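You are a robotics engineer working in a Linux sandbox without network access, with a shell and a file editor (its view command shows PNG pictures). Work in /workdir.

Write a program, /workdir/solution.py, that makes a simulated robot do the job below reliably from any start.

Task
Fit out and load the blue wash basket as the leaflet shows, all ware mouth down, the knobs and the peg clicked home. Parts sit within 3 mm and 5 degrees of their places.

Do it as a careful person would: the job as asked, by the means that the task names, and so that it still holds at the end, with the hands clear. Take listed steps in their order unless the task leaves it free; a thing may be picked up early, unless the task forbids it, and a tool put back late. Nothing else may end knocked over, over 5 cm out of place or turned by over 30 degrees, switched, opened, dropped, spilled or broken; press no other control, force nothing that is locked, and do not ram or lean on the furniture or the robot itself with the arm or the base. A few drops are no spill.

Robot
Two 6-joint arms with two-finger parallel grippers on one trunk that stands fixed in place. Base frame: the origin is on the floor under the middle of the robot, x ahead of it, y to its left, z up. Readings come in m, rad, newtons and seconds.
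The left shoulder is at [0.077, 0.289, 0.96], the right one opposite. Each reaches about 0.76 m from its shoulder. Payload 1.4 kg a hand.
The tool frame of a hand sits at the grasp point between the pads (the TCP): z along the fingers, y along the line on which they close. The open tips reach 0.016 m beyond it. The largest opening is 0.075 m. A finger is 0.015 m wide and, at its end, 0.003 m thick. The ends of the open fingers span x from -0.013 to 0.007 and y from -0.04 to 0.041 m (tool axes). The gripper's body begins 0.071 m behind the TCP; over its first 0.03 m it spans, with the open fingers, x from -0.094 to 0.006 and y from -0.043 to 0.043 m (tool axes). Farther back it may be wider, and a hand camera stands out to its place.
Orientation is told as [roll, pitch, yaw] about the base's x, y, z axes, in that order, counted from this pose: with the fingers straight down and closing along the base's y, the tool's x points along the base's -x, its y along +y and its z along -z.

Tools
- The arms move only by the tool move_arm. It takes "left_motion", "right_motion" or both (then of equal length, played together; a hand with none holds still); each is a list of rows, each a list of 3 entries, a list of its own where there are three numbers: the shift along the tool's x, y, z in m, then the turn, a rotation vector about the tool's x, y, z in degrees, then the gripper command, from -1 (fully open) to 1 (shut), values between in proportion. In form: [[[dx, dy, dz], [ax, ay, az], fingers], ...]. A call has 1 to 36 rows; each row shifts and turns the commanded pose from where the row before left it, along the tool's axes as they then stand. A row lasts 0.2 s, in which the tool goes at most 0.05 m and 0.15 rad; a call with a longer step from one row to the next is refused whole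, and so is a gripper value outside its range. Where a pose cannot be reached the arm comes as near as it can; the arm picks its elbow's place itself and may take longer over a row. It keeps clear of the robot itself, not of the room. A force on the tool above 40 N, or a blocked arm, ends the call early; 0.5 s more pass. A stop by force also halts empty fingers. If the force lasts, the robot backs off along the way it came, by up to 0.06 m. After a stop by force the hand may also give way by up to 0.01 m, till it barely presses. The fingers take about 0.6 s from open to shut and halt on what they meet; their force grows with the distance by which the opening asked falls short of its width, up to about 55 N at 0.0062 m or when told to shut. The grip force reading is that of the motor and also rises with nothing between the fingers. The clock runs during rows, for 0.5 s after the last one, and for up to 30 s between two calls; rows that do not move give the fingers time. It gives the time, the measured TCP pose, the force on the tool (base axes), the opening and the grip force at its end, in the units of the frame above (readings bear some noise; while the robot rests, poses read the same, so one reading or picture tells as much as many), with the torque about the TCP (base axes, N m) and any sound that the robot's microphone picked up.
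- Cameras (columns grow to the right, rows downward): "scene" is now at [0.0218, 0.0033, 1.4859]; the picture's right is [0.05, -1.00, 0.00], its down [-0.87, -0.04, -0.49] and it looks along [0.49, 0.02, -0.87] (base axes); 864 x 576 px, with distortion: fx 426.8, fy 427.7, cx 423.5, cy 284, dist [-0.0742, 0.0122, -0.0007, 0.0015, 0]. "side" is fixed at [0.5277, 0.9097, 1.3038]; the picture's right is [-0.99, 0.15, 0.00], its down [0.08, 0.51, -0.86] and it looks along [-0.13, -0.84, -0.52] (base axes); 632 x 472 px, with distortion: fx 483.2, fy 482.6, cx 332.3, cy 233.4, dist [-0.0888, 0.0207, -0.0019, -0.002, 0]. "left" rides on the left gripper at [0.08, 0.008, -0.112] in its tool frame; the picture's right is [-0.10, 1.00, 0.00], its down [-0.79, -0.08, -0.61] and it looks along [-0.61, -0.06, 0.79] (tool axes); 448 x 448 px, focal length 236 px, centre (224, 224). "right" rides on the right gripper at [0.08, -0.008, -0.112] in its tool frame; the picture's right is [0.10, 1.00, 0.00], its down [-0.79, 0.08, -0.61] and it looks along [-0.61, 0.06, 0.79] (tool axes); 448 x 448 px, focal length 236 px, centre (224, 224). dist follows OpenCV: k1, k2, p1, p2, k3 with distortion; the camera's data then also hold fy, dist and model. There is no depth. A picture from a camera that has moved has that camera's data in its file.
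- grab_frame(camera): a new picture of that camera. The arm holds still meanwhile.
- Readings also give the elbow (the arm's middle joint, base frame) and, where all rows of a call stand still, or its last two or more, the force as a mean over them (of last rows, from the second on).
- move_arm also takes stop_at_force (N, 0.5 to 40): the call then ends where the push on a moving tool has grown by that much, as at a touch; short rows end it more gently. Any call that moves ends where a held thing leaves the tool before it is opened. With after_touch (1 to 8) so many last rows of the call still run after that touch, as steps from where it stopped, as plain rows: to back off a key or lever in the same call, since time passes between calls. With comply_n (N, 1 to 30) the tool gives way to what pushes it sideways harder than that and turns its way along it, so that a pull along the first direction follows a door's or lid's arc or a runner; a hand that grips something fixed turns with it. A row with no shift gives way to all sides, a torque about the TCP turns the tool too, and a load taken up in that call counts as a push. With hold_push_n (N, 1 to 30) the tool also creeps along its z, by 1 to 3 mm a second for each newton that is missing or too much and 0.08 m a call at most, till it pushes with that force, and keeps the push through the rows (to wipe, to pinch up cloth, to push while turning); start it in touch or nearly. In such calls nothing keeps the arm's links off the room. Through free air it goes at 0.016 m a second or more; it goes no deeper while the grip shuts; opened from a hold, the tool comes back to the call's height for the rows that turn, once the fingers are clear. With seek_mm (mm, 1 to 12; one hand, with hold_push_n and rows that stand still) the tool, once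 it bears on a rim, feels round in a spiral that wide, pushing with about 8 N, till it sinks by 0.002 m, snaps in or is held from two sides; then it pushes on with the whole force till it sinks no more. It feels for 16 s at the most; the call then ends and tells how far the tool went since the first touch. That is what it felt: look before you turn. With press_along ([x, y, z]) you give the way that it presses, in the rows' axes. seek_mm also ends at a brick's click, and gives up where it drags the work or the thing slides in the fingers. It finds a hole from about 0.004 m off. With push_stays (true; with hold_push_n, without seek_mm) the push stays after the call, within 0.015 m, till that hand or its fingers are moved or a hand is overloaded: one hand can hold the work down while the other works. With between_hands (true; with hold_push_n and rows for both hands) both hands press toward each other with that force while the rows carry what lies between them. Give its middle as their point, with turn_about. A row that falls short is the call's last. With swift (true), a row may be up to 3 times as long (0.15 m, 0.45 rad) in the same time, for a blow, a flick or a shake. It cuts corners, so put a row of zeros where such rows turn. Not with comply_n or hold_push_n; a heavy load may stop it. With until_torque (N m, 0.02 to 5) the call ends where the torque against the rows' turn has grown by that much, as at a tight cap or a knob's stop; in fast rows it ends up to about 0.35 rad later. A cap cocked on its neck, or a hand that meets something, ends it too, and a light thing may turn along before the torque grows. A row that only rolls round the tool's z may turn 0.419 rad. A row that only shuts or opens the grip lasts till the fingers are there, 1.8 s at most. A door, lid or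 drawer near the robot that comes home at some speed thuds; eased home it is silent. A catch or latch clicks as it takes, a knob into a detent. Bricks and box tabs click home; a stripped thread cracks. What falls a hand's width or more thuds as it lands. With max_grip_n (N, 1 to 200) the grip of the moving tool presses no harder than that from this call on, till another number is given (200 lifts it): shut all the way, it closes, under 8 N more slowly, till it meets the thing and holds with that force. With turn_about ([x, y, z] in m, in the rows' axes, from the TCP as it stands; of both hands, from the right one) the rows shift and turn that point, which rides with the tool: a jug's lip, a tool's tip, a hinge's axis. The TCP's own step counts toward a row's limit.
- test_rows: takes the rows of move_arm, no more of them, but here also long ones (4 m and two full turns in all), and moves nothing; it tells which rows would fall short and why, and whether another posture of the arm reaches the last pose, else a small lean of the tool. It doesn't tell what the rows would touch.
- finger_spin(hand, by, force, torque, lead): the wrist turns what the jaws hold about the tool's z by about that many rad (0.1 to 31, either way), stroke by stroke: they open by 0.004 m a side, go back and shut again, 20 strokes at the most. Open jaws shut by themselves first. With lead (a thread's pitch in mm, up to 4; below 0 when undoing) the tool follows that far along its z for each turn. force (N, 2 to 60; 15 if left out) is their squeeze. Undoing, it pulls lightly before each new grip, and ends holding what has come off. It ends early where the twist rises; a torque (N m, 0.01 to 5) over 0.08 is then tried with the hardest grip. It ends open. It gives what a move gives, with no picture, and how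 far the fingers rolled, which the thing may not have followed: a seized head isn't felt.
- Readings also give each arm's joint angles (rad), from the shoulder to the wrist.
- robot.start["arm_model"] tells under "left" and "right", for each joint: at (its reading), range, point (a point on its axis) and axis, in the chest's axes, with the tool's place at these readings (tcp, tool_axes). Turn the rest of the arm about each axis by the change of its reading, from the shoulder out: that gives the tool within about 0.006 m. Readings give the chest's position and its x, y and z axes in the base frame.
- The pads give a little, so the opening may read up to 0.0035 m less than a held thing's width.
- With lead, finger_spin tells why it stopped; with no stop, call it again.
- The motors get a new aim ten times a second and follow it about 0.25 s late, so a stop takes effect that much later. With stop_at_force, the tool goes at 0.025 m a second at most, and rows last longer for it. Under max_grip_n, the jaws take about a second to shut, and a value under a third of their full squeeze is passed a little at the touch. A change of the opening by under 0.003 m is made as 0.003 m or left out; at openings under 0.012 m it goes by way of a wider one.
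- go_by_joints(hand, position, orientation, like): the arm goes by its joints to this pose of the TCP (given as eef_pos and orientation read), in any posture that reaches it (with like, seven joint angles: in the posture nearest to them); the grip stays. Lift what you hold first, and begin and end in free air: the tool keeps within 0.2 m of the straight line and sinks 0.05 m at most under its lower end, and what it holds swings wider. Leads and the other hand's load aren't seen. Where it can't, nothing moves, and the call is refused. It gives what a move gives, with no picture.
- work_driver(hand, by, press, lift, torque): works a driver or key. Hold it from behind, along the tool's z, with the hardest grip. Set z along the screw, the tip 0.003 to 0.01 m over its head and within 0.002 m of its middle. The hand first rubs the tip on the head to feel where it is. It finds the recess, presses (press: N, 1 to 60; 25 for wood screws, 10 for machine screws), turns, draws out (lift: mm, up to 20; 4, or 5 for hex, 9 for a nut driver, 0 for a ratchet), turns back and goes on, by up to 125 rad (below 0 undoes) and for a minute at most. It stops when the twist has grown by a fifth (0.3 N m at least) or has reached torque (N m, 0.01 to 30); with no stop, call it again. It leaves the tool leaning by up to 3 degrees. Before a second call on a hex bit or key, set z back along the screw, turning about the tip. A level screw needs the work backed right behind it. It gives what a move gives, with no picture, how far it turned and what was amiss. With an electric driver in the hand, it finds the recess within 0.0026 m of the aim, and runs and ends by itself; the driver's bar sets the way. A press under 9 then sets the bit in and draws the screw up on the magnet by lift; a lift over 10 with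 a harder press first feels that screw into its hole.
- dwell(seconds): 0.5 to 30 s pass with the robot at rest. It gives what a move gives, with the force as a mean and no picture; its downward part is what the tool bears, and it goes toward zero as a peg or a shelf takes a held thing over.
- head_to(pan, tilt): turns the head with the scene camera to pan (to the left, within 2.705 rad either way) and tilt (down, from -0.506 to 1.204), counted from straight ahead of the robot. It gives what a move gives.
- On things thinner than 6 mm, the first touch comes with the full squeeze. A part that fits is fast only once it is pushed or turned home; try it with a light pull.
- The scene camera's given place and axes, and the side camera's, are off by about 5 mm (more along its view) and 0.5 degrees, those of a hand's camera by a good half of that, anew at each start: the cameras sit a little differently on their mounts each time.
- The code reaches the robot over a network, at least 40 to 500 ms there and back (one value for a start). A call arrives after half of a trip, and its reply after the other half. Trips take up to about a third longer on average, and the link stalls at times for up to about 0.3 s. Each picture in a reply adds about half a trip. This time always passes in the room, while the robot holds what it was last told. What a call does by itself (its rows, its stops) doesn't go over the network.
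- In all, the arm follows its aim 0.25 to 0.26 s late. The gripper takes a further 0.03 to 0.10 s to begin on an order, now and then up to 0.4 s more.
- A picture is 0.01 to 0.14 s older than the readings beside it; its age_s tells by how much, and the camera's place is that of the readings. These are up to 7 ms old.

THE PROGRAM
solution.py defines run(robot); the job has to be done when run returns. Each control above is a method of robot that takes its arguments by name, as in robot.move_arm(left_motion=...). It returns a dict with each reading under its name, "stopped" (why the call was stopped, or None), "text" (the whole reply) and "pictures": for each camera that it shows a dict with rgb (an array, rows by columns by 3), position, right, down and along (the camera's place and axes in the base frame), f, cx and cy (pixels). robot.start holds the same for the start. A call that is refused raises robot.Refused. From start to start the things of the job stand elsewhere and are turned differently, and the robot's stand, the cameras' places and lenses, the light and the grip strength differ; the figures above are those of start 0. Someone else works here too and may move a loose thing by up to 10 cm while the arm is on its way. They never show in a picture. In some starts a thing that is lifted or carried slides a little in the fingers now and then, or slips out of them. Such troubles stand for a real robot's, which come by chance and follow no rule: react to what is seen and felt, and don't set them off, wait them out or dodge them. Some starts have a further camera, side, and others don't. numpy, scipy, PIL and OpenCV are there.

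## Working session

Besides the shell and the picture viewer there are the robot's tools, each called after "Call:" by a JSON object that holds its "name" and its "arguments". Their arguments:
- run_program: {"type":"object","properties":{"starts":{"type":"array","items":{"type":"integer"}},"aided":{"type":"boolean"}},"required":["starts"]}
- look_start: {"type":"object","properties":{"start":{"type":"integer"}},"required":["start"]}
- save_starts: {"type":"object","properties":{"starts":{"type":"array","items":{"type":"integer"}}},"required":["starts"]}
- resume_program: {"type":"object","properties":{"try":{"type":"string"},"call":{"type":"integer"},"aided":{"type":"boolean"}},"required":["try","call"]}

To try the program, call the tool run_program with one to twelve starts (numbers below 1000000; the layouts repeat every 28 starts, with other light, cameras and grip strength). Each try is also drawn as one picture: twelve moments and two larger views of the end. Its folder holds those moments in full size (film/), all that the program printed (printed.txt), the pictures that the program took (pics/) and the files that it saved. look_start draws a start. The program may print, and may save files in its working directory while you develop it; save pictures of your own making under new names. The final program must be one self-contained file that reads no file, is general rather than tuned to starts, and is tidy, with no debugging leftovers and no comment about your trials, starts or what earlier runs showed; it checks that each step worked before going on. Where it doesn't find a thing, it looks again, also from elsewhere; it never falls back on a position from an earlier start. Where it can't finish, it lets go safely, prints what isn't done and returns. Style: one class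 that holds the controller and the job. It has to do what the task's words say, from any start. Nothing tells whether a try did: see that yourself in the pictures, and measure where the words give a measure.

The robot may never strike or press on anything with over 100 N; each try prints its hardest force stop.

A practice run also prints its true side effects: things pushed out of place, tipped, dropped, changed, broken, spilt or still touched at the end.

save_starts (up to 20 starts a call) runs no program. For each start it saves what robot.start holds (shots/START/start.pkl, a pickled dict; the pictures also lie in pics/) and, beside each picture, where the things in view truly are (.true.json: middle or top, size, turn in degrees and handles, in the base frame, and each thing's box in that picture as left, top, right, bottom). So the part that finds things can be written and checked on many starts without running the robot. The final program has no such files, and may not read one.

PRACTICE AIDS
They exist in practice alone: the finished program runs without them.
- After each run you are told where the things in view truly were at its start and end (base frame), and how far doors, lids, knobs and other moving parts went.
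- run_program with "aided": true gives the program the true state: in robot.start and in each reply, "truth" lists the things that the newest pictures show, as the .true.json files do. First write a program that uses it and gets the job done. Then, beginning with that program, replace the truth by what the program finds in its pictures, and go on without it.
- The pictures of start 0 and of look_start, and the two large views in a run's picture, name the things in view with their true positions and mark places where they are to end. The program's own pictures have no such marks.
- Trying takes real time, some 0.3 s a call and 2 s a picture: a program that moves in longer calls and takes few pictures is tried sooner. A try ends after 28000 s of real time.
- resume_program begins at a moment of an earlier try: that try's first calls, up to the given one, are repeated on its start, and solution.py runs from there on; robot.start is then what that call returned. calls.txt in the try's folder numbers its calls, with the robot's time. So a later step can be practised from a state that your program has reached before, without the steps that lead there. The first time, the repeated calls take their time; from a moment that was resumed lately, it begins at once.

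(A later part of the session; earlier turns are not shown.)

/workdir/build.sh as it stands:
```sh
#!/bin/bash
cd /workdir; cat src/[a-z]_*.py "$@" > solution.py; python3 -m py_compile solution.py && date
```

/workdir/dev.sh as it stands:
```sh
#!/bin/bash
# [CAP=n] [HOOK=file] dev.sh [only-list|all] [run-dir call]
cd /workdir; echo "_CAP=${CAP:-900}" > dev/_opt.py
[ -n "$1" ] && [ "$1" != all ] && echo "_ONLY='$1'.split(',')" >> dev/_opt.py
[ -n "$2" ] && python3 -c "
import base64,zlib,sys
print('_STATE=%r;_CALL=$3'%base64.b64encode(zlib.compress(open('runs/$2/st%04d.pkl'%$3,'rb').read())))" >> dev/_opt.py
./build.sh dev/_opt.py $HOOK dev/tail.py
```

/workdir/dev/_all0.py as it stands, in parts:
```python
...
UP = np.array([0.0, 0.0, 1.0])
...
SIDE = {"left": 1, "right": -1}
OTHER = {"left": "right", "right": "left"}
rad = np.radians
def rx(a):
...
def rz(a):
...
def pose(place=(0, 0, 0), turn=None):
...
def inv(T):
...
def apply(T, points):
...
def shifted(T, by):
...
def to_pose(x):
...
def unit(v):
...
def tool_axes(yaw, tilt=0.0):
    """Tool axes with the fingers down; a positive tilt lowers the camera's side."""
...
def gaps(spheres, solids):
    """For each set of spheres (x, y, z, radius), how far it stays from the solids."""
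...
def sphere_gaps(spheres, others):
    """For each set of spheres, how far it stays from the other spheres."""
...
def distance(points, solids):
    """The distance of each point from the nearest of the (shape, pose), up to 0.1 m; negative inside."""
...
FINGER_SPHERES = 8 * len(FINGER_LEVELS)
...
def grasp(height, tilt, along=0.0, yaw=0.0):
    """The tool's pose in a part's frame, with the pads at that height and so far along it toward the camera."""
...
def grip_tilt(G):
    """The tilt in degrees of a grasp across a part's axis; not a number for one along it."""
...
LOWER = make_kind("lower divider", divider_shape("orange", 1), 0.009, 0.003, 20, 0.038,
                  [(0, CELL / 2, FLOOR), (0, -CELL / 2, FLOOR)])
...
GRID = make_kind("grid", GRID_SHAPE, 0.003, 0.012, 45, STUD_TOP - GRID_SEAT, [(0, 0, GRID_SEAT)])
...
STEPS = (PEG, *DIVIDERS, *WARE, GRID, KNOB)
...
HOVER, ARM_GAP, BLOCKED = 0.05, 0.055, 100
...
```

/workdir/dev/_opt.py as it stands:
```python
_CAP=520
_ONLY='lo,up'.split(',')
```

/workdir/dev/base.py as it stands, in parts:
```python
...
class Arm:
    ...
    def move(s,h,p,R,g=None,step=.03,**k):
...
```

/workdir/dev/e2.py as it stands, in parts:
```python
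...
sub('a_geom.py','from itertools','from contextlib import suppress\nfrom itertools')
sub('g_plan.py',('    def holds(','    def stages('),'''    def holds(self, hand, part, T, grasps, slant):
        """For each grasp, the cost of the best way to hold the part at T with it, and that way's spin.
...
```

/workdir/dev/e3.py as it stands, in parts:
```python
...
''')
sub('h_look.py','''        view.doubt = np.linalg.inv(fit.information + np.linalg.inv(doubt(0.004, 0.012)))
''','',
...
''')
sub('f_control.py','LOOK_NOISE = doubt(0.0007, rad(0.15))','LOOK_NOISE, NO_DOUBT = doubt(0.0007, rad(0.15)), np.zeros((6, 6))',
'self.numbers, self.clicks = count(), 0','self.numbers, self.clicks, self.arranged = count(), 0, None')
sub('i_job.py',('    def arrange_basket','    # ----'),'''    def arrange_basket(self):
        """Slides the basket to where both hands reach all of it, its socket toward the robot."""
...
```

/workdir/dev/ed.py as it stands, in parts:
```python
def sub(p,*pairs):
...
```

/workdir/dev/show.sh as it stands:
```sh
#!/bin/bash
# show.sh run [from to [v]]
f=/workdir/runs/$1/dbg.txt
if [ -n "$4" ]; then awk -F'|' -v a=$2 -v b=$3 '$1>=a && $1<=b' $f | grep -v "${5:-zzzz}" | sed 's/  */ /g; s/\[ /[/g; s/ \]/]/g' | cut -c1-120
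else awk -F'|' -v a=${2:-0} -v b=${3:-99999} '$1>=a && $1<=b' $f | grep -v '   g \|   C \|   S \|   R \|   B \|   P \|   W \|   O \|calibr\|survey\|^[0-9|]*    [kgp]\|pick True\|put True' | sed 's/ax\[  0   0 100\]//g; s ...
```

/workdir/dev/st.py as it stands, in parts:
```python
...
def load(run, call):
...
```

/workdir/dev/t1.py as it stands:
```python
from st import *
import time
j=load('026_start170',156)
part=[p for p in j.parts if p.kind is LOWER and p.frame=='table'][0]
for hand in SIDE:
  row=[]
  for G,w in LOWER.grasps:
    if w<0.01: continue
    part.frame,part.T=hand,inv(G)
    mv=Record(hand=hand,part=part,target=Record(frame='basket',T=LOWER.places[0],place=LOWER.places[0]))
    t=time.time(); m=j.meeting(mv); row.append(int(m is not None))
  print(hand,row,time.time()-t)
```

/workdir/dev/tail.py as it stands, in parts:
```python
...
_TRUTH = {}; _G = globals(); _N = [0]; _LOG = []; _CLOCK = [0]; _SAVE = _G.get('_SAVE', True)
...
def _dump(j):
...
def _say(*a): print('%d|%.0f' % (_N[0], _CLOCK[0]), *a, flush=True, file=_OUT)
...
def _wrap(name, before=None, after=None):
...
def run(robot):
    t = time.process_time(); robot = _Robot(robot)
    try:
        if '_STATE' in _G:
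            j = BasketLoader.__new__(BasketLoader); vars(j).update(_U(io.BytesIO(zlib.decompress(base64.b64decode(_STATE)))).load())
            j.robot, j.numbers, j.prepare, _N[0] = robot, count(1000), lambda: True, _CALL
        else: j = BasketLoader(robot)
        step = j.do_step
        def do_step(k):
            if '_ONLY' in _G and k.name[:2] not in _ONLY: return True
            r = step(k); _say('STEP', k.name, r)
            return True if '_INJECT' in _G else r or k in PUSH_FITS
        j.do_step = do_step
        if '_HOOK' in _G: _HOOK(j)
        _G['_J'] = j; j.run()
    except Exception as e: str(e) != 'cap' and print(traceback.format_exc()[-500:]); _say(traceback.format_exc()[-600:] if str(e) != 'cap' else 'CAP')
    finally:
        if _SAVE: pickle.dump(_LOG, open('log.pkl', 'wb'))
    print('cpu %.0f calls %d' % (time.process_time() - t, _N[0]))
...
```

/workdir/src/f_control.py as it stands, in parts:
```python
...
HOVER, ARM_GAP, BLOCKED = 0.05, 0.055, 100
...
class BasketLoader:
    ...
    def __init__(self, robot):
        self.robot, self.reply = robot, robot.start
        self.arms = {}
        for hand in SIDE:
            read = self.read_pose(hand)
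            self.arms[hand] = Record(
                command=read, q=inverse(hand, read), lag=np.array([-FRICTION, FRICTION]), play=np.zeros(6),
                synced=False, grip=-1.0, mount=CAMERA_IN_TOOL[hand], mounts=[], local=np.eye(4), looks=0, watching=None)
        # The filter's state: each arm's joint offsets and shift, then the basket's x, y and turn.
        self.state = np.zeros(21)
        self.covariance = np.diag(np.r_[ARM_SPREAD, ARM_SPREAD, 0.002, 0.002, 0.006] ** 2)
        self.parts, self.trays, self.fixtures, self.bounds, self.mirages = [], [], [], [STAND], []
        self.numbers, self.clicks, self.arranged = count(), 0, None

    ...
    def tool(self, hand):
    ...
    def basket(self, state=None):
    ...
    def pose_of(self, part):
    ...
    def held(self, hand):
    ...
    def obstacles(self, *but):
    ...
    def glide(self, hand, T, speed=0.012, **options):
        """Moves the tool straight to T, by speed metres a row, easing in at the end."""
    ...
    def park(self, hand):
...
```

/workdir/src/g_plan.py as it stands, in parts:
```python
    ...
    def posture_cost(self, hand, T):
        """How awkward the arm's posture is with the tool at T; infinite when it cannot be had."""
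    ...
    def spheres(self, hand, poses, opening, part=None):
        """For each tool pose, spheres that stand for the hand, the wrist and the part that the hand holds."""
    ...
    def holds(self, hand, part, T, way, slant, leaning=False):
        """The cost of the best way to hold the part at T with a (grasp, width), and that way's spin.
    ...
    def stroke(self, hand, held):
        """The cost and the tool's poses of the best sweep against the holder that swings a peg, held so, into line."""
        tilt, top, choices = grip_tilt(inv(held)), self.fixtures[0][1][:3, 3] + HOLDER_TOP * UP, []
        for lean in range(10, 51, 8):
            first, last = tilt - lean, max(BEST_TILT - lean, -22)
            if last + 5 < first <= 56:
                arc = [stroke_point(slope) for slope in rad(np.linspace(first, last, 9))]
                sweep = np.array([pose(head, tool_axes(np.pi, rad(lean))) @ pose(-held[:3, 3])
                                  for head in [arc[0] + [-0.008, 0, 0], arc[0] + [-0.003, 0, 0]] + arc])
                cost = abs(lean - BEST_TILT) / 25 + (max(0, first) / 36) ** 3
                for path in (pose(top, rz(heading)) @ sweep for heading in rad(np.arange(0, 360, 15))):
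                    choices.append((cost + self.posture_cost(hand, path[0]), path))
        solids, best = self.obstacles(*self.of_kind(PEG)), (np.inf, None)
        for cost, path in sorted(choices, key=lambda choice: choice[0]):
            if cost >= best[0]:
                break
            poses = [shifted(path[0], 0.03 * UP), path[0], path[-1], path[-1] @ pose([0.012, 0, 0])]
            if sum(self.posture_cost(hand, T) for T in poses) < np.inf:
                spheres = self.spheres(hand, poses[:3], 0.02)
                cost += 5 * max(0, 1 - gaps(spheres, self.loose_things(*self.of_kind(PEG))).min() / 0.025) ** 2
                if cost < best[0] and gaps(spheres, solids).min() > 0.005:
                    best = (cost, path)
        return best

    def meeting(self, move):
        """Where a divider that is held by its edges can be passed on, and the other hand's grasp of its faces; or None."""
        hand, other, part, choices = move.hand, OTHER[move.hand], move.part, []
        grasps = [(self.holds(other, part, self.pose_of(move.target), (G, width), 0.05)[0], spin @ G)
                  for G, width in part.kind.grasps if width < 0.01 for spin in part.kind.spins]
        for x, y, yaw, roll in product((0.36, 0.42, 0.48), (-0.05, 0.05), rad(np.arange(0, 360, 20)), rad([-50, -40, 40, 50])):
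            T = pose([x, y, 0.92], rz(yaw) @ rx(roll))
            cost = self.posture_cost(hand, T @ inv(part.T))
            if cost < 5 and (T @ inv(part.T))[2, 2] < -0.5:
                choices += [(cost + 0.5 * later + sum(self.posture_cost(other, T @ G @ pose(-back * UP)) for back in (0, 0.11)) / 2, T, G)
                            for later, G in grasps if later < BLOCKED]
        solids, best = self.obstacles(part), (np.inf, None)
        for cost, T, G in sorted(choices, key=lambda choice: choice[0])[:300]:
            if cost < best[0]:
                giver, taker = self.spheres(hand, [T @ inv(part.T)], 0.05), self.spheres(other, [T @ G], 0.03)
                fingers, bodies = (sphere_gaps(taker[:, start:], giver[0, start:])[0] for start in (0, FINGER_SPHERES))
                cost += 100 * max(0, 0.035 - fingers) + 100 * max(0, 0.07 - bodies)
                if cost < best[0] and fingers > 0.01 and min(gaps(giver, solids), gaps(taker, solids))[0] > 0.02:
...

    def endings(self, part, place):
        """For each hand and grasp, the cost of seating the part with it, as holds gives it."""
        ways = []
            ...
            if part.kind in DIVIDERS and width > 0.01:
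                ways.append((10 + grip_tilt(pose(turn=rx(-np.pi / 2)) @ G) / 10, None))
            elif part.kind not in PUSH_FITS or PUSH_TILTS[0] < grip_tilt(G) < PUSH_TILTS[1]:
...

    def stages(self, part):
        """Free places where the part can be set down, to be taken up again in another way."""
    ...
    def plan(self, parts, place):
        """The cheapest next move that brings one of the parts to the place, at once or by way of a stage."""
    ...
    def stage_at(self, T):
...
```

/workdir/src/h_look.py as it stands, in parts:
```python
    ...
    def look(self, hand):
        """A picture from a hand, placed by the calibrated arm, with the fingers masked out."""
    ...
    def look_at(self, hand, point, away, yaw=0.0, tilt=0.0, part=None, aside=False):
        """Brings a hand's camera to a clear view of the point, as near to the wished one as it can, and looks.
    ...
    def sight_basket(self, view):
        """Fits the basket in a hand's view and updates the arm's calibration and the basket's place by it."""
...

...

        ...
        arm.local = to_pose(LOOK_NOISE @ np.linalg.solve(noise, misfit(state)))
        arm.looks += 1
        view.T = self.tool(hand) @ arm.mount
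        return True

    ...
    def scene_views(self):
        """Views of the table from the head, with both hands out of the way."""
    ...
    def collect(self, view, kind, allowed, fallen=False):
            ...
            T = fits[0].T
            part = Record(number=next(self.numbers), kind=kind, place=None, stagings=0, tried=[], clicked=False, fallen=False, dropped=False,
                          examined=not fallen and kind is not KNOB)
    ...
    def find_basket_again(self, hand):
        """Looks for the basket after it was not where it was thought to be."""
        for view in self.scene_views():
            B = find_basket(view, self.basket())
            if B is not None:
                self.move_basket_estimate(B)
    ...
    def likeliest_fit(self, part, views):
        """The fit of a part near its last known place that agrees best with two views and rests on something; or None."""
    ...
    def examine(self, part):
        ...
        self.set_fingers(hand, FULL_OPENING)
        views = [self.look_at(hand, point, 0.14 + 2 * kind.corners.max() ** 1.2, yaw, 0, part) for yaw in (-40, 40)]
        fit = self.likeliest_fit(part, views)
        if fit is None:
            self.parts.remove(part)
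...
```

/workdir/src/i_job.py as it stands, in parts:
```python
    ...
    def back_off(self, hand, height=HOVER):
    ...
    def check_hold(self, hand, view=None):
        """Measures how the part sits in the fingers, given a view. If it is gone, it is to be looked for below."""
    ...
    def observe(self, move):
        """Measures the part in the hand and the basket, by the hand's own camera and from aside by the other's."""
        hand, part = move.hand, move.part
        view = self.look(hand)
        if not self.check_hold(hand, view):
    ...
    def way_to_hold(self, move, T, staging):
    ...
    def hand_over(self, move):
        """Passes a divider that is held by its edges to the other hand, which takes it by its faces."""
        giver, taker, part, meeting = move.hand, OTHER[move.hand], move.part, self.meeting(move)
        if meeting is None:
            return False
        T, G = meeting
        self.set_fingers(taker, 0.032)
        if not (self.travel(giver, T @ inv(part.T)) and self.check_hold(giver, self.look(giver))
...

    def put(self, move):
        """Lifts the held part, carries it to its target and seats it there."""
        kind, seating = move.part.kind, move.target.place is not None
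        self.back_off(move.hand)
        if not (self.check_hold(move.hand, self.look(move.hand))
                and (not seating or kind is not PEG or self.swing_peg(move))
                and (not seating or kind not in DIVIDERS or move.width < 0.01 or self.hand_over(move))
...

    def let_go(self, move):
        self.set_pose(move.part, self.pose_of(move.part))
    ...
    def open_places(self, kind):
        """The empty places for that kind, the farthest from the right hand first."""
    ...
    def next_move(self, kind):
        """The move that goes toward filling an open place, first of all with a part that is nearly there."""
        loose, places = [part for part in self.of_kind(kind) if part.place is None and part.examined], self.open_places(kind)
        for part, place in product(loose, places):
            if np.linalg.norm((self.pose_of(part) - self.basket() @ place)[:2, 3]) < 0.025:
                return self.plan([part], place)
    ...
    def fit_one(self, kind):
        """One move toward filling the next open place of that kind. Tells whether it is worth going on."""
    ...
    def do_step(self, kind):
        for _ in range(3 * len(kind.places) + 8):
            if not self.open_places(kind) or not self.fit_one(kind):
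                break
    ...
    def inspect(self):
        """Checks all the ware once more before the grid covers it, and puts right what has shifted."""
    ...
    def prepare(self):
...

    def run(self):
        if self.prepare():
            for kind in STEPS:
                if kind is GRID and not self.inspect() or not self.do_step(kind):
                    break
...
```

```bash
cd /workdir; dev/show.sh 026_start170 56 152; dev/show.sh 026_start170 415 530 | head -40; python3 dev/pv.py 026_start170 3 0.7 98 100 109 127 129 154
```

```text
56 examine peg True [412 -212 759] ax[47 -88 0] 1.88 lift 13
56 PLAN lower [419 483 767] left tilt -0 w3 cost 1 -> place [468 136 766]
65 INJECT row 18 of 36
66 SOUND heard: thud
67 put False
70 put False
70 set_aside True
76 examine lower True [455 351 748] ax[-2 -95 -31] x[100 -2 -1] 1.90 lift 13
76 PLAN lower [450 482 767] left tilt -0 w3 cost 1 -> place [468 136 766]
89 INJECT row 29 of 36
91 put False
94 put False
94 set_aside True
100 examine lower False [481 211 767] x[58 -82 0] 0.90 lift 72
105 search lower True ['[453 355 748] ax[-2 -95 -31]', '[541 327 742] ax[-61 -79 0]']
109 examine lower True [535 328 751] ax[-57 -82 -7] x[-82 57 7] 1.61 lift 13
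109 PLAN lower [535 328 751] ax[-57 -82 -7] left tilt nan w38 cost 15 -> place [468 136 766]
117 meeting ('[420 50 920] ax[0 -77 64]', 180, 31, array([25., -0., 16.]))
118 INJECT row 0 of 18
120 hand_over False open 0.0
120 put False
123 put False
123 set_aside True
129 examine lower True [538 333 751] ax[-51 -85 -11] x[-86 51 8] 1.58 lift 72
129 PLAN lower [456 351 749] ax[-1 -97 -24] left tilt nan w38 cost 14 -> place [468 136 766]
138 meeting None
138 hand_over False open 37.2
138 put False
151 set_aside True
416 set_aside True
421 examine lower True [426 132 757] ax[97 -1 23] x[-1 -100 1] 1.71 lift 13
421 PLAN lower [533 345 751] ax[-38 -92 -13] left tilt nan w38 cost 15 -> place [465 133 766]
424 pick False open 51.0 F 0
429 examine lower False [533 345 751] ax[-38 -92 -13] x[-92 37 8] 0.90 lift 72
432 search lower True ['[426 132 757] ax[97 -1 23]', '[509 115 749] ax[-82 -58 0]']
436 examine lower True [490 113 774] ax[-85 -50 -17] x[-46 86 -21] 1.83 lift 13
436 PLAN lower [490 113 774] ax[-85 -50 -17] left tilt nan w38 cost 14 -> place [465 133 766]
444 meeting ('[420 50 920] ax[0 -77 64]', 180, 31, array([25., -0., 16.]))
445 INJECT row 1 of 19
447 hand_over False open 0.0
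447 put False
450 put False
450 set_aside True
456 examine lower True [487 109 773] ax[-88 -45 -11] x[-42 88 -22] 1.87 lift 13
456 PLAN lower [487 109 773] ax[-88 -45 -11] left tilt nan w38 cost 36 -> place [466 129 766]
464 pick False open 51.3 F 0
469 examine lower True [487 109 773] ax[-88 -46 -12] x[-43 88 -22] 1.86 lift 13
469 PLAN lower [487 109 773] ax[-88 -46 -12] left tilt nan w38 cost 36 -> place [465 131 766]
478 meeting None
478 hand_over False open 37.2
478 put False
493 set_aside True
498 examine lower True [485 110 774] ax[-88 -46 -11] x[-43 88 -20] 1.84 lift 13
498 PLAN lower [427 129 757] ax[97 -1 23] left tilt nan w38 cost 37 -> place [466 130 766]
510 pick False open 51.0 F 0
515 examine lower True [442 133 750] ax[100 -3 1] x[-3 -100 0] 1.91 lift 13
515 PLAN lower [442 133 750] ax[100 -3 1] left tilt nan w38 cost 38 -> place [466 130 766]
521 CAP
```

View /workdir/v/a.png

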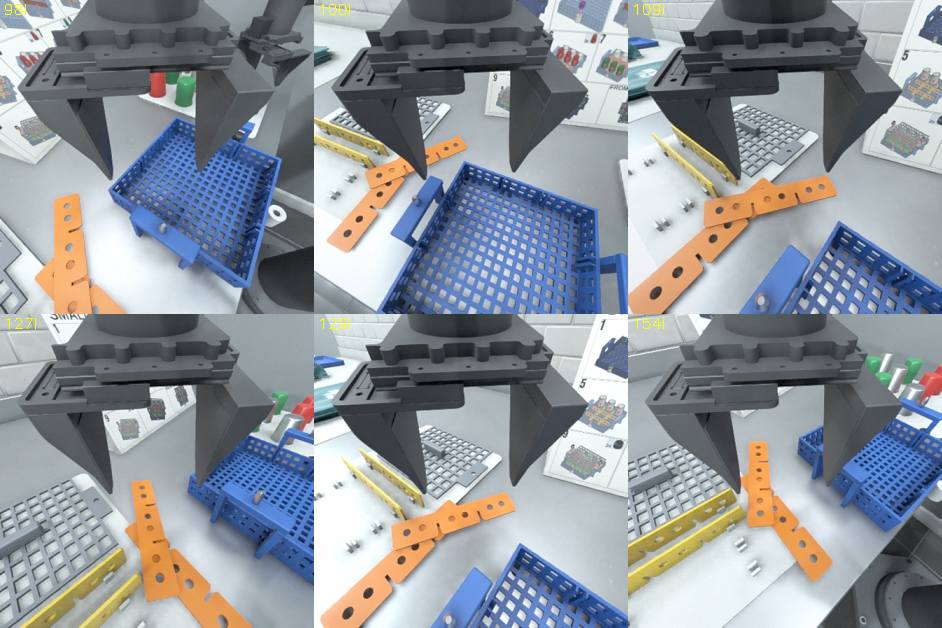

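```bash
cd /workdir; cp -r src dev/src_c8; python3 - <<'E'
import sys; sys.path.insert(0,'dev')
from ed import sub
sub('h_look.py',
'''        views = [self.look_at(hand, point, 0.14 + 2 * kind.corners.max() ** 1.2, yaw, 0, part) for yaw in (-40, 40)]
        fit = self.likeliest_fit(part, views)
''','''        views = []
        for yaw in (-40, 40):
            views.append(self.look_at(hand, point, 0.14 + 2 * kind.corners.max() ** 1.2, yaw, 0, part))
            if part.frame == "basket":
                self.sight_basket(views[-1])
        fit = self.likeliest_fit(part, views)
''',
'''        """Looks for the basket after it was not where it was thought to be."""
        for view in self.scene_views():
''','''        """Looks for the basket after it was not where it was thought to be."""
        self.basket_misses += 1
        for view in self.scene_views():
''',
'''        arm.looks += 1
''','''        arm.looks, self.basket_misses = arm.looks + 1, 0
''',
'part = Record(number=next(self.numbers), kind=kind, place=None, stagings=0, tried=[], clicked=False, fallen=False, dropped=False,',
'part = Record(kind=kind, place=None, stagings=0, tried=[], clicked=False, fallen=False, dropped=False,')
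sub('f_control.py','self.numbers, self.clicks, self.arranged = count(), 0, None','self.clicks, self.basket_misses, self.arranged = 0, 0, None')
sub('i_job.py',
'''    def put(self, move):
        """Lifts the held part, carries it to its target and seats it there."""
        kind, seating = move.part.kind, move.target.place is not None
        self.back_off(move.hand)
        if not (self.check_hold(move.hand, self.look(move.hand))
''','''    def lift(self, move):
        """Draws the held part up, a leaning divider set upright first. If it is caught, it is put back and let go."""
        hand, part, start = move.hand, move.part, self.tool(move.hand)
        if part.width < 0.01 and abs(start[2, 1]) > 0.08:
            foot = apply(self.pose_of(part), part.kind.feet).mean(0)
            roll = to_pose([0, 0, 0, *np.arcsin(start[2, 1]) * unit(np.cross(UP, start[:3, 1]))])
            self.glide(hand, shifted(roll @ shifted(start, -foot), foot + 0.002 * UP), 0.008, free=False)
        height = self.tool(hand)[2, 3] + HOVER
        self.back_off(hand)
        if self.tool(hand)[2, 3] < height - 0.009 and self.reply[hand + "_wrist_force"][2] < -3 and self.check_hold(hand):
            self.glide(hand, start, 0.008, free=False)
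            self.let_go(move)
        return self.held(hand) and self.check_hold(hand, self.look(hand))

    def put(self, move):
        """Lifts the held part, carries it to its target and seats it there."""
        kind, seating = move.part.kind, move.target.place is not None
        if not (self.lift(move)
''',
('''        hand, part = move.hand, move.part
        places = [(self.way_to_hold''','    def let_go'),
'''        places = [(self.way_to_hold(move, T, True)[0], T) for T in self.stages(move.part) + [move.origin]]
        for _, T in sorted(places, key=lambda place: place[0])[:3]:
            move.target = self.stage_at(T)
            if self.check_hold(move.hand) and self.put(move):
                self.let_go(move)
            if not self.held(move.hand):
                return
        self.put_down(move.hand)

    def put_down(self, hand):
        """Lowers the held part onto whatever is under it, and lets it go."""
        part = self.held(hand)
        points, solids = apply(self.pose_of(part), part.kind.surface), self.obstacles(part)
        drop = next(d for d in count(0, 0.002) if distance(points - d * UP, solids).min() < 0.002)
        self.glide(hand, shifted(self.tool(hand), -drop * UP), free=False)
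        self.let_go(Record(hand=hand, part=part, width=part.width))

''',
'''        for part, place in product(loose, places):
''','''        loose = [part for part in loose if part.frame == "basket"] or loose
        for part, place in product(loose, places):
''',
'''first of all with a part that is nearly there."""''','''first of all with a part that is in the basket."""''',
'''            if not self.open_places(kind) or not self.fit_one(kind):''','''            if not self.open_places(kind) or self.basket_misses > 2 or not self.fit_one(kind):''',
('''    def run(self):''','''        for kind in STEPS:
            if self.open_places'''),'''    def work(self):
        return self.prepare() and all((kind is not GRID or self.inspect()) and self.do_step(kind) for kind in STEPS)

    def run(self):
        try:
            self.work()
        except (self.robot.Refused, np.linalg.LinAlgError) as error:
            print("Stopped early:", error)
        for hand in sorted(SIDE, key=lambda hand: not self.held(hand)):
            if self.held(hand):
                self.put_down(hand)
            self.park(hand)
''')
sub('g_plan.py',
'''        for x, y, yaw, roll in product((0.36, 0.42, 0.48), (-0.05, 0.05), rad(np.arange(0, 360, 20)), rad([-50, -40, 40, 50])):''',
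'''        for x, y, yaw, roll in product((0.34, 0.42, 0.5), (-0.1, 0, 0.1), rad(np.arange(0, 360, 20)),
                                       rad([-60, -45, -30, 30, 45, 60])):''',
'''            if cost < 5 and (T @ inv(part.T))[2, 2] < -0.5:''','''            if cost < 5 and (T @ inv(part.T))[2, 2] < -0.4:''',
'key=lambda choice: choice[0])[:300]:','key=lambda choice: choice[0]):')
E
grep -n 'check_hold(move.hand) and self.put' src/i_job.py; cd dev; sed -i 's/row.append(int(m is not None))/row.append(m and (int(grip_tilt(m[1])),int(m[1][0,3]*1e3),int(100*m[0][2,2])))/' t1.py; OMP_NUM_THREADS=1 python3 t1.py
```

```text
339:            if self.check_hold(move.hand) and self.put(move):
left [None, (31, 25, 86), (36, 25, 86), (31, 25, 86), (31, 25, 70), (31, 25, 70), (31, 25, 50), (31, 25, 50), (31, -25, 50), (31, -25, 50), None, None, None, None, (31, -25, 50), (31, -25, 50)] 0.8797211647033691
right [None, (31, 25, 50), (25, 24, 50), (18, 23, 50), (10, 22, 50), (10, 22, 50), (0, -20, 70), None, (10, -22, 70), (10, -22, 70), (10, -22, 50), (25, -24, 86), None, (31, -25, 86), (40, -26, 86), (25, -24, 86)] 0.48249053955078125
```

```bash
cd /workdir; python3 - <<'E'
import sys; sys.path.insert(0,'dev')
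from ed import sub
sub('g_plan.py',
('    def meeting(self, move):','    def endings'),
'''    def meeting(self, hand, part, held, place):
        """The cost of passing on a divider that is held so by its edges, its pose for that and the other hand's grasp."""
        other, choices = OTHER[hand], []
        grasps = [(self.holds(other, part, self.basket() @ place, (G, width), 0.05)[0], spin @ G)
                  for G, width in part.kind.grasps if width < 0.01 for spin in part.kind.spins]
        for x, y, yaw, roll in product((0.34, 0.42, 0.5), (-0.1, 0, 0.1), rad(np.arange(0, 360, 20)),
                                       rad([-60, -45, -30, 30, 45, 60])):
            T = pose([x, y, 0.92], rz(yaw) @ rx(roll))
            cost = self.posture_cost(hand, T @ inv(held))
            for later, G in grasps if cost < 5 and (T @ inv(held))[2, 2] < -0.4 else ():
                reach = [self.posture_cost(other, T @ G @ pose(-back * UP)) for back in (0, 0.11)]
                choices.append((cost + 0.5 * later + np.mean(reach), T, G))
        solids, best = self.obstacles(part), (BLOCKED / 2, None, None)
        for cost, T, G in sorted(choices, key=lambda choice: choice[0]):
            if cost < best[0]:
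                giver, taker = self.spheres(hand, [T @ inv(held)], 0.05), self.spheres(other, [T @ G], 0.03)
                fingers, bodies = (sphere_gaps(taker[:, start:], giver[0, start:])[0] for start in (0, FINGER_SPHERES))
                cost += 100 * max(0, 0.035 - fingers) + 100 * max(0, 0.07 - bodies)
                if cost < best[0] and fingers > 0.01 and min(gaps(giver, solids), gaps(taker, solids))[0] > 0.02:
                    best = (cost, T, G)
        return best

''',
'''                ways.append((10 + grip_tilt(pose(turn=rx(-np.pi / 2)) @ G) / 10, None))''',
'''                cost, T, _ = self.meeting(hand, part, inv(G), place) if part.fallen else (np.inf, None, None)
                ways.append((np.inf if T is None else 5 + cost + grip_tilt(pose(turn=rx(-np.pi / 2)) @ G) / 10, None))''')
sub('i_job.py','''        giver, taker, part, meeting = move.hand, OTHER[move.hand], move.part, self.meeting(move)
        if meeting is None:
            return False
        T, G = meeting
''','''        giver, taker, part = move.hand, OTHER[move.hand], move.part
        _, T, G = self.meeting(giver, part, part.T, move.target.place)
        if T is None:
            return False
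''')
E
python3 - <<'E'
import re
s=open('/workdir/dev/tail.py').read()
s=re.sub(r"_wrap\('meeting'.*\n","",s)
s=s.replace("j.robot, j.numbers, j.prepare, _N[0] = robot, count(1000), lambda: True, _CALL","j.robot, j.prepare, _N[0] = robot, lambda: True, _CALL; j.basket_misses = 0")
s+='''_wrap('lift', lambda j, mv: j.tool(mv.hand), lambda j, r, m, mv: (not r or abs(m[2, 1]) > .08) and _say(' lift', bool(r), 'roll %.0f' % np.degrees(np.arcsin(m[2, 1])), 'held' if j.held(mv.hand) else 'gone'))
def _dump_ex(j, p, views):
    if _SAVE and (p.tried or p.dropped): pickle.dump((_dump(j), [id(q) for q in j.parts].index(id(p)), [Record(**dict(vars(v), cache={})) for v in views], _TRUTH.get('all')), open('ex%04d.pkl' % _N[0], 'wb'))
_wrap('likeliest_fit', _dump_ex)
'''
open('/workdir/dev/tail.py','w').write(s)
E
cat > dev/t1.py <<'E'
from st import *
import time
for run,call in (('026_start170',156),('026_start170',421),('026_start171',113)):
  j=load(run,call+30)
  for part in [p for p in j.parts if p.kind is LOWER]:
    if part.frame in SIDE: continue
    t=time.time(); m=j.plan([part],LOWER.places[0]); print((j.pose_of(part)[:3,3]*1e3).round(),m and (m.hand,m.way,round(m.cost,1)),time.time()-t)
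E
cd dev; OMP_NUM_THREADS=1 python3 t1.py; python3 -c "
from st import *
start=pose([0,0,0],rx(0.3)@tool_axes(0.2,0.3)); roll = to_pose([0, 0, 0, *np.arcsin(start[2, 1]) * unit(np.cross(UP, start[:3, 1]))]); print(start[2,1],(roll@start)[2,1])"
```

```text
[456. 349. 750.] ('left', 23, np.float64(10.4)) 35.15422177314758
[535. 333. 751.] ('left', 15, np.float64(15.6)) 33.29181909561157
[428. 129. 757.] ('left', 10, np.float64(48.3)) 34.404176235198975
[483. 111. 767.] ('left', 1, np.float64(0.6)) 0.1418623924255371
[560. 203. 748.] ('left', 15, np.float64(16.7)) 27.835501670837402
[513. 182. 768.] None 27.70867347717285
0.28962947762551555 3.0698581679451206e-13
```

```bash
cd /workdir; CAP=1500 ./dev.sh all; cp solution.py runs/027_solution.py
```

```text
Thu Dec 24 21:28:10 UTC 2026
```

Call:
{"name": "run_program", "arguments": {"starts": [202,203,205,206]}}

```text
start 202: the program ran to its end; ended at 99 s after 44 calls; force stops 0; side effects: none; picture: runs/027_start202/film.png
truly, at the start (base frame, m): wash basket middle [0.508, 0.126, 0.789], turned -78.0 degrees; lower divider middle [0.413, 0.427, 0.767], turned -88.0 degrees; upper divider middle [0.481, 0.43, 0.767], turned -88.0 degrees; lower divider middle [0.447, 0.429, 0.767], turned -88.0 degrees; upper divider middle [0.515, 0.431, 0.767], turned -88.0 degrees; sauce pot middle [0.568, -0.16, 0.779], turned -90.0 degrees; sauce pot middle [0.485, -0.077, 0.779], turned -90.0 degrees; sauce pot middle [0.651, -0.243, 0.779], turned -90.0 degrees; tasting cup middle [0.485, -0.243, 0.781], turned -90.0 degrees; tasting cup middle [0.651, -0.077, 0.781], turned -90.0 degrees; tasting cup middle [0.485, -0.16, 0.781], turned -90.0 degrees; milk pot middle [0.568, -0.243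, 0.779], turned -90.0 degrees; milk pot middle [0.568, -0.077, 0.779], turned -90.0 degrees; milk pot middle [0.651, -0.16, 0.779], turned -90.0 degrees; hold-down grid middle [0.628, 0.435, 0.761], turned -88.0 degrees; lock knob middle [0.393, -0.053, 0.758], turned 31.0 degrees
truly, at the end (base frame, m): wash basket middle [0.436, 0.1, 0.789], turned -91.0 degrees; lower divider middle [0.413, 0.427, 0.767], turned -88.0 degrees; upper divider middle [0.481, 0.43, 0.767], turned -88.0 degrees; lower divider middle [0.447, 0.429, 0.767], turned -88.0 degrees; upper divider middle [0.515, 0.431, 0.767], turned -88.0 degrees; sauce pot middle [0.568, -0.16, 0.779], turned -90.0 degrees; sauce pot middle [0.485, -0.077, 0.779], turned -90.0 degrees; sauce pot middle [0.651, -0.243, 0.779], turned -90.0 degrees; tasting cup middle [0.485, -0.243, 0.781], turned -90.0 degrees; tasting cup middle [0.651, -0.077, 0.781], turned -90.0 degrees; tasting cup middle [0.485, -0.16, 0.781], turned -90.0 degrees; milk pot middle [0.568, -0.243, 0.779], turned -90.0 degrees; milk pot middle [0.568, -0.077, 0.779], turned -90.0 degrees; milk pot middle [0.651, -0.16, 0.779], turned -90.0 degrees; hold-down grid middle [0.628, 0.435, 0.761], turned -88.0 degrees; lock knob middle [0.393, -0.053, 0.758], turned 31.0 degrees
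", line 936, in standing
    return self.fixtures + [(BASKET, self.basket())] + self.things(*but)
                                                       ~~~~~~~~~~~^^^^^^
  File "solution.py", line 929, in things
    return [(part.kind.form, self.pose_of(part)) for part in self.parts if part not in but]
                                                                           ^^^^^^^^^^^^^^^
ValueError: The truth value of an array with more than one element is ambiguous. Use a.any() or a.all()

cpu 14 calls 44

start 203: the program ran to its end; ended at 106 s after 44 calls; force stops 0; side effects: none; picture: runs/027_start203/film.png
truly, at the start (base frame, m): wash basket middle [0.472, 0.168, 0.789], turned 16.0 degrees; lower divider middle [0.367, 0.488, 0.767], turned -90.0 degrees; upper divider middle [0.435, 0.488, 0.767], turned -90.0 degrees; lower divider middle [0.401, 0.488, 0.767], turned -90.0 degrees; upper divider middle [0.469, 0.488, 0.767], turned -90.0 degrees; sauce pot middle [0.518, -0.156, 0.779], turned -88.0 degrees; sauce pot middle [0.433, -0.075, 0.779], turned -88.0 degrees; sauce pot middle [0.603, -0.237, 0.779], turned -88.0 degrees; tasting cup middle [0.437, -0.241, 0.781], turned -88.0 degrees; tasting cup middle [0.599, -0.071, 0.781], turned -88.0 degrees; tasting cup middle [0.435, -0.158, 0.781], turned -88.0 degrees; milk pot middle [0.52, -0.239, 0.779], turned -88.0 degrees; milk pot middle [0.516, -0.073, 0.779], turned -88.0 degrees; milk pot middle [0.601, -0.154, 0.779], turned -88.0 degrees; hold-down grid middle [0.582, 0.488, 0.761], turned -90.0 degrees; lock knob middle [0.525, -0.293, 0.754], turned 3.0 degrees
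truly, at the end (base frame, m): wash basket middle [0.387, 0.107, 0.789], turned -89.0 degrees; lower divider middle [0.367, 0.488, 0.767], turned -90.0 degrees; upper divider middle [0.435, 0.488, 0.767], turned -90.0 degrees; lower divider middle [0.401, 0.488, 0.767], turned -90.0 degrees; upper divider middle [0.469, 0.488, 0.767], turned -90.0 degrees; sauce pot middle [0.518, -0.156, 0.779], turned -88.0 degrees; sauce pot middle [0.433, -0.075, 0.779], turned -88.0 degrees; sauce pot middle [0.603, -0.237, 0.779], turned -88.0 degrees; tasting cup middle [0.437, -0.241, 0.781], turned -88.0 degrees; tasting cup middle [0.599, -0.071, 0.781], turned -88.0 degrees; tasting cup middle [0.435, -0.158, 0.781], turned -88.0 degrees; milk pot middle [0.52, -0.239, 0.779], turned -88.0 degrees; milk pot middle [0.516, -0.073, 0.779], turned -88.0 degrees; milk pot middle [0.601, -0.154, 0.779], turned -88.0 degrees; hold-down grid middle [0.582, 0.488, 0.761], turned -90.0 degrees; lock knob middle [0.525, -0.293, 0.754], turned 3.0 degrees
", line 936, in standing
    return self.fixtures + [(BASKET, self.basket())] + self.things(*but)
                                                       ~~~~~~~~~~~^^^^^^
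  File "solution.py", line 929, in things
    return [(part.kind.form, self.pose_of(part)) for part in self.parts if part not in but]
                                                                           ^^^^^^^^^^^^^^^
ValueError: The truth value of an array with more than one element is ambiguous. Use a.any() or a.all()

cpu 15 calls 44

start 205: the program ran to its end; ended at 123 s after 44 calls; force stops 0; side effects: none; picture: runs/027_start205/film.png
truly, at the start (base frame, m): wash basket middle [0.463, 0.037, 0.789], turned -177.0 degrees; lower divider middle [0.413, 0.355, 0.767], turned -91.0 degrees; upper divider middle [0.481, 0.354, 0.767], turned -91.0 degrees; lower divider middle [0.447, 0.355, 0.767], turned -91.0 degrees; upper divider middle [0.515, 0.354, 0.767], turned -91.0 degrees; sauce pot middle [0.568, -0.26, 0.779], turned -90.0 degrees; sauce pot middle [0.485, -0.177, 0.779], turned -90.0 degrees; sauce pot middle [0.651, -0.343, 0.779], turned -90.0 degrees; tasting cup middle [0.485, -0.343, 0.781], turned -90.0 degrees; tasting cup middle [0.651, -0.177, 0.781], turned -90.0 degrees; tasting cup middle [0.485, -0.26, 0.781], turned -90.0 degrees; milk pot middle [0.568, -0.343, 0.779], turned -90.0 degrees; milk pot middle [0.568, -0.177, 0.779], turned -90.0 degrees; milk pot middle [0.651, -0.26, 0.779], turned -90.0 degrees; hold-down grid middle [0.696, 0.368, 0.761], turned 178.0 degrees; lock knob middle [0.41, -0.177, 0.758], turned -90.0 degrees
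truly, at the end (base frame, m): wash basket middle [0.431, 0.002, 0.789], turned -91.0 degrees; lower divider middle [0.413, 0.355, 0.767], turned -91.0 degrees; upper divider middle [0.481, 0.354, 0.767], turned -91.0 degrees; lower divider middle [0.447, 0.355, 0.767], turned -91.0 degrees; upper divider middle [0.515, 0.354, 0.767], turned -91.0 degrees; sauce pot middle [0.568, -0.26, 0.779], turned -90.0 degrees; sauce pot middle [0.485, -0.177, 0.779], turned -90.0 degrees; sauce pot middle [0.651, -0.343, 0.779], turned -90.0 degrees; tasting cup middle [0.485, -0.343, 0.781], turned -90.0 degrees; tasting cup middle [0.651, -0.177, 0.781], turned -90.0 degrees; tasting cup middle [0.485, -0.26, 0.781], turned -90.0 degrees; milk pot middle [0.568, -0.343, 0.779], turned -90.0 degrees; milk pot middle [0.568, -0.177, 0.779], turned -90.0 degrees; milk pot middle [0.651, -0.26, 0.779], turned -90.0 degrees; hold-down grid middle [0.696, 0.368, 0.761], turned 178.0 degrees; lock knob middle [0.41, -0.177, 0.758], turned -90.0 degrees
", line 936, in standing
    return self.fixtures + [(BASKET, self.basket())] + self.things(*but)
                                                       ~~~~~~~~~~~^^^^^^
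  File "solution.py", line 929, in things
    return [(part.kind.form, self.pose_of(part)) for part in self.parts if part not in but]
                                                                           ^^^^^^^^^^^^^^^
ValueError: The truth value of an array with more than one element is ambiguous. Use a.any() or a.all()

cpu 15 calls 44

start 206: the program ran to its end; ended at 126 s after 44 calls; force stops 0; side effects: none; picture: runs/027_start206/film.png
truly, at the start (base frame, m): wash basket middle [0.371, 0.125, 0.789], turned -6.0 degrees; lower divider middle [0.309, 0.473, 0.767], turned -95.0 degrees; upper divider middle [0.376, 0.467, 0.767], turned -95.0 degrees; lower divider middle [0.343, 0.47, 0.767], turned -95.0 degrees; upper divider middle [0.41, 0.465, 0.767], turned -95.0 degrees; sauce pot middle [0.468, -0.16, 0.779], turned -90.0 degrees; sauce pot middle [0.385, -0.077, 0.779], turned -90.0 degrees; sauce pot middle [0.551, -0.243, 0.779], turned -90.0 degrees; tasting cup middle [0.385, -0.243, 0.781], turned -90.0 degrees; tasting cup middle [0.551, -0.077, 0.781], turned -90.0 degrees; tasting cup middle [0.385, -0.16, 0.781], turned -90.0 degrees; milk pot middle [0.468, -0.243, 0.779], turned -90.0 degrees; milk pot middle [0.468, -0.077, 0.779], turned -90.0 degrees; milk pot middle [0.551, -0.16, 0.779], turned -90.0 degrees; hold-down grid middle [0.57, 0.519, 0.761], turned -101.0 degrees; lock knob middle [0.279, -0.075, 0.758], turned -17.0 degrees
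truly, at the end (base frame, m): wash basket middle [0.38, 0.102, 0.789], turned -89.0 degrees; lower divider middle [0.309, 0.473, 0.767], turned -95.0 degrees; upper divider middle [0.376, 0.467, 0.767], turned -95.0 degrees; lower divider middle [0.343, 0.47, 0.767], turned -95.0 degrees; upper divider middle [0.41, 0.465, 0.767], turned -95.0 degrees; sauce pot middle [0.468, -0.16, 0.779], turned -90.0 degrees; sauce pot middle [0.385, -0.077, 0.779], turned -90.0 degrees; sauce pot middle [0.551, -0.243, 0.779], turned -90.0 degrees; tasting cup middle [0.385, -0.243, 0.781], turned -90.0 degrees; tasting cup middle [0.551, -0.077, 0.781], turned -90.0 degrees; tasting cup middle [0.385, -0.16, 0.781], turned -90.0 degrees; milk pot middle [0.468, -0.243, 0.779], turned -90.0 degrees; milk pot middle [0.468, -0.077, 0.779], turned -90.0 degrees; milk pot middle [0.551, -0.16, 0.779], turned -90.0 degrees; hold-down grid middle [0.57, 0.519, 0.761], turned -101.0 degrees; lock knob middle [0.279, -0.075, 0.758], turned -17.0 degrees
", line 936, in standing
    return self.fixtures + [(BASKET, self.basket())] + self.things(*but)
                                                       ~~~~~~~~~~~^^^^^^
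  File "solution.py", line 929, in things
    return [(part.kind.form, self.pose_of(part)) for part in self.parts if part not in but]
                                                                           ^^^^^^^^^^^^^^^
ValueError: The truth value of an array with more than one element is ambiguous. Use a.any() or a.all()

cpu 16 calls 44
```

```bash
cd /workdir; python3 - <<'E'
import sys; sys.path.insert(0,'dev')
from ed import sub
sub('h_look.py','''part = Record(kind=kind, place=None, stagings=0, tried=[], clicked=False, fallen=False, dropped=False,
                          examined''','''part = Record(number=next(self.numbers), kind=kind, place=None, stagings=0, tried=[], clicked=False,
                          fallen=False, dropped=False, examined''')
sub('f_control.py','self.clicks, self.basket_misses, self.arranged = 0, 0, None','self.numbers, self.clicks, self.basket_misses, self.arranged = count(), 0, 0, None')
s=open('/workdir/dev/tail.py').read()
s=s.replace("j.basket_misses = 0","j.basket_misses = 0; j.numbers = count(1000)")
open('/workdir/dev/tail.py','w').write(s)
E
cat > dev/smoke.py <<'E'
# smoke.py RUN [n]: plays a run's replies to the current solution.py till they diverge
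import sys,pickle,os,cv2,numpy as np,io
run=sys.argv[1]; os.chdir('/workdir'); L=pickle.load(open(f'runs/{run}/log.pkl','rb'))[:int((sys.argv+[9999])[2])]
G={'_SAVE':False,'__name__':'sol'}; exec(open('solution.py').read(),G); G['_OUT']=open(os.devnull,'w')
class R:
    start=dict(L[0][2],pictures={}); n=0
    class Refused(Exception): pass
    def __getattr__(s,name):
        def call(**kw):
            R.n+=1
            if R.n>=len(L) or L[R.n][0]!=name: print('diverged',R.n,name); raise RuntimeError('cap')
            r=dict(L[R.n][2]); r['pictures']={c:{k:(cv2.imdecode(v,1) if k=='rgb' else v) for k,v in p.items()} for c,p in r['pictures'].items()}; return r
        return call
G['run'](R())
E
CAP=1500 ./dev.sh all; cp solution.py runs/028_solution.py; export OMP_NUM_THREADS=1; python3 dev/smoke.py 025_start140 250 & python3 dev/smoke.py 025_start143 250; wait
```

```text
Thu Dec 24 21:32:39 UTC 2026
diverged 55 grab_frame
cpu 22 calls 55
diverged 50 grab_frame
cpu 25 calls 50
```

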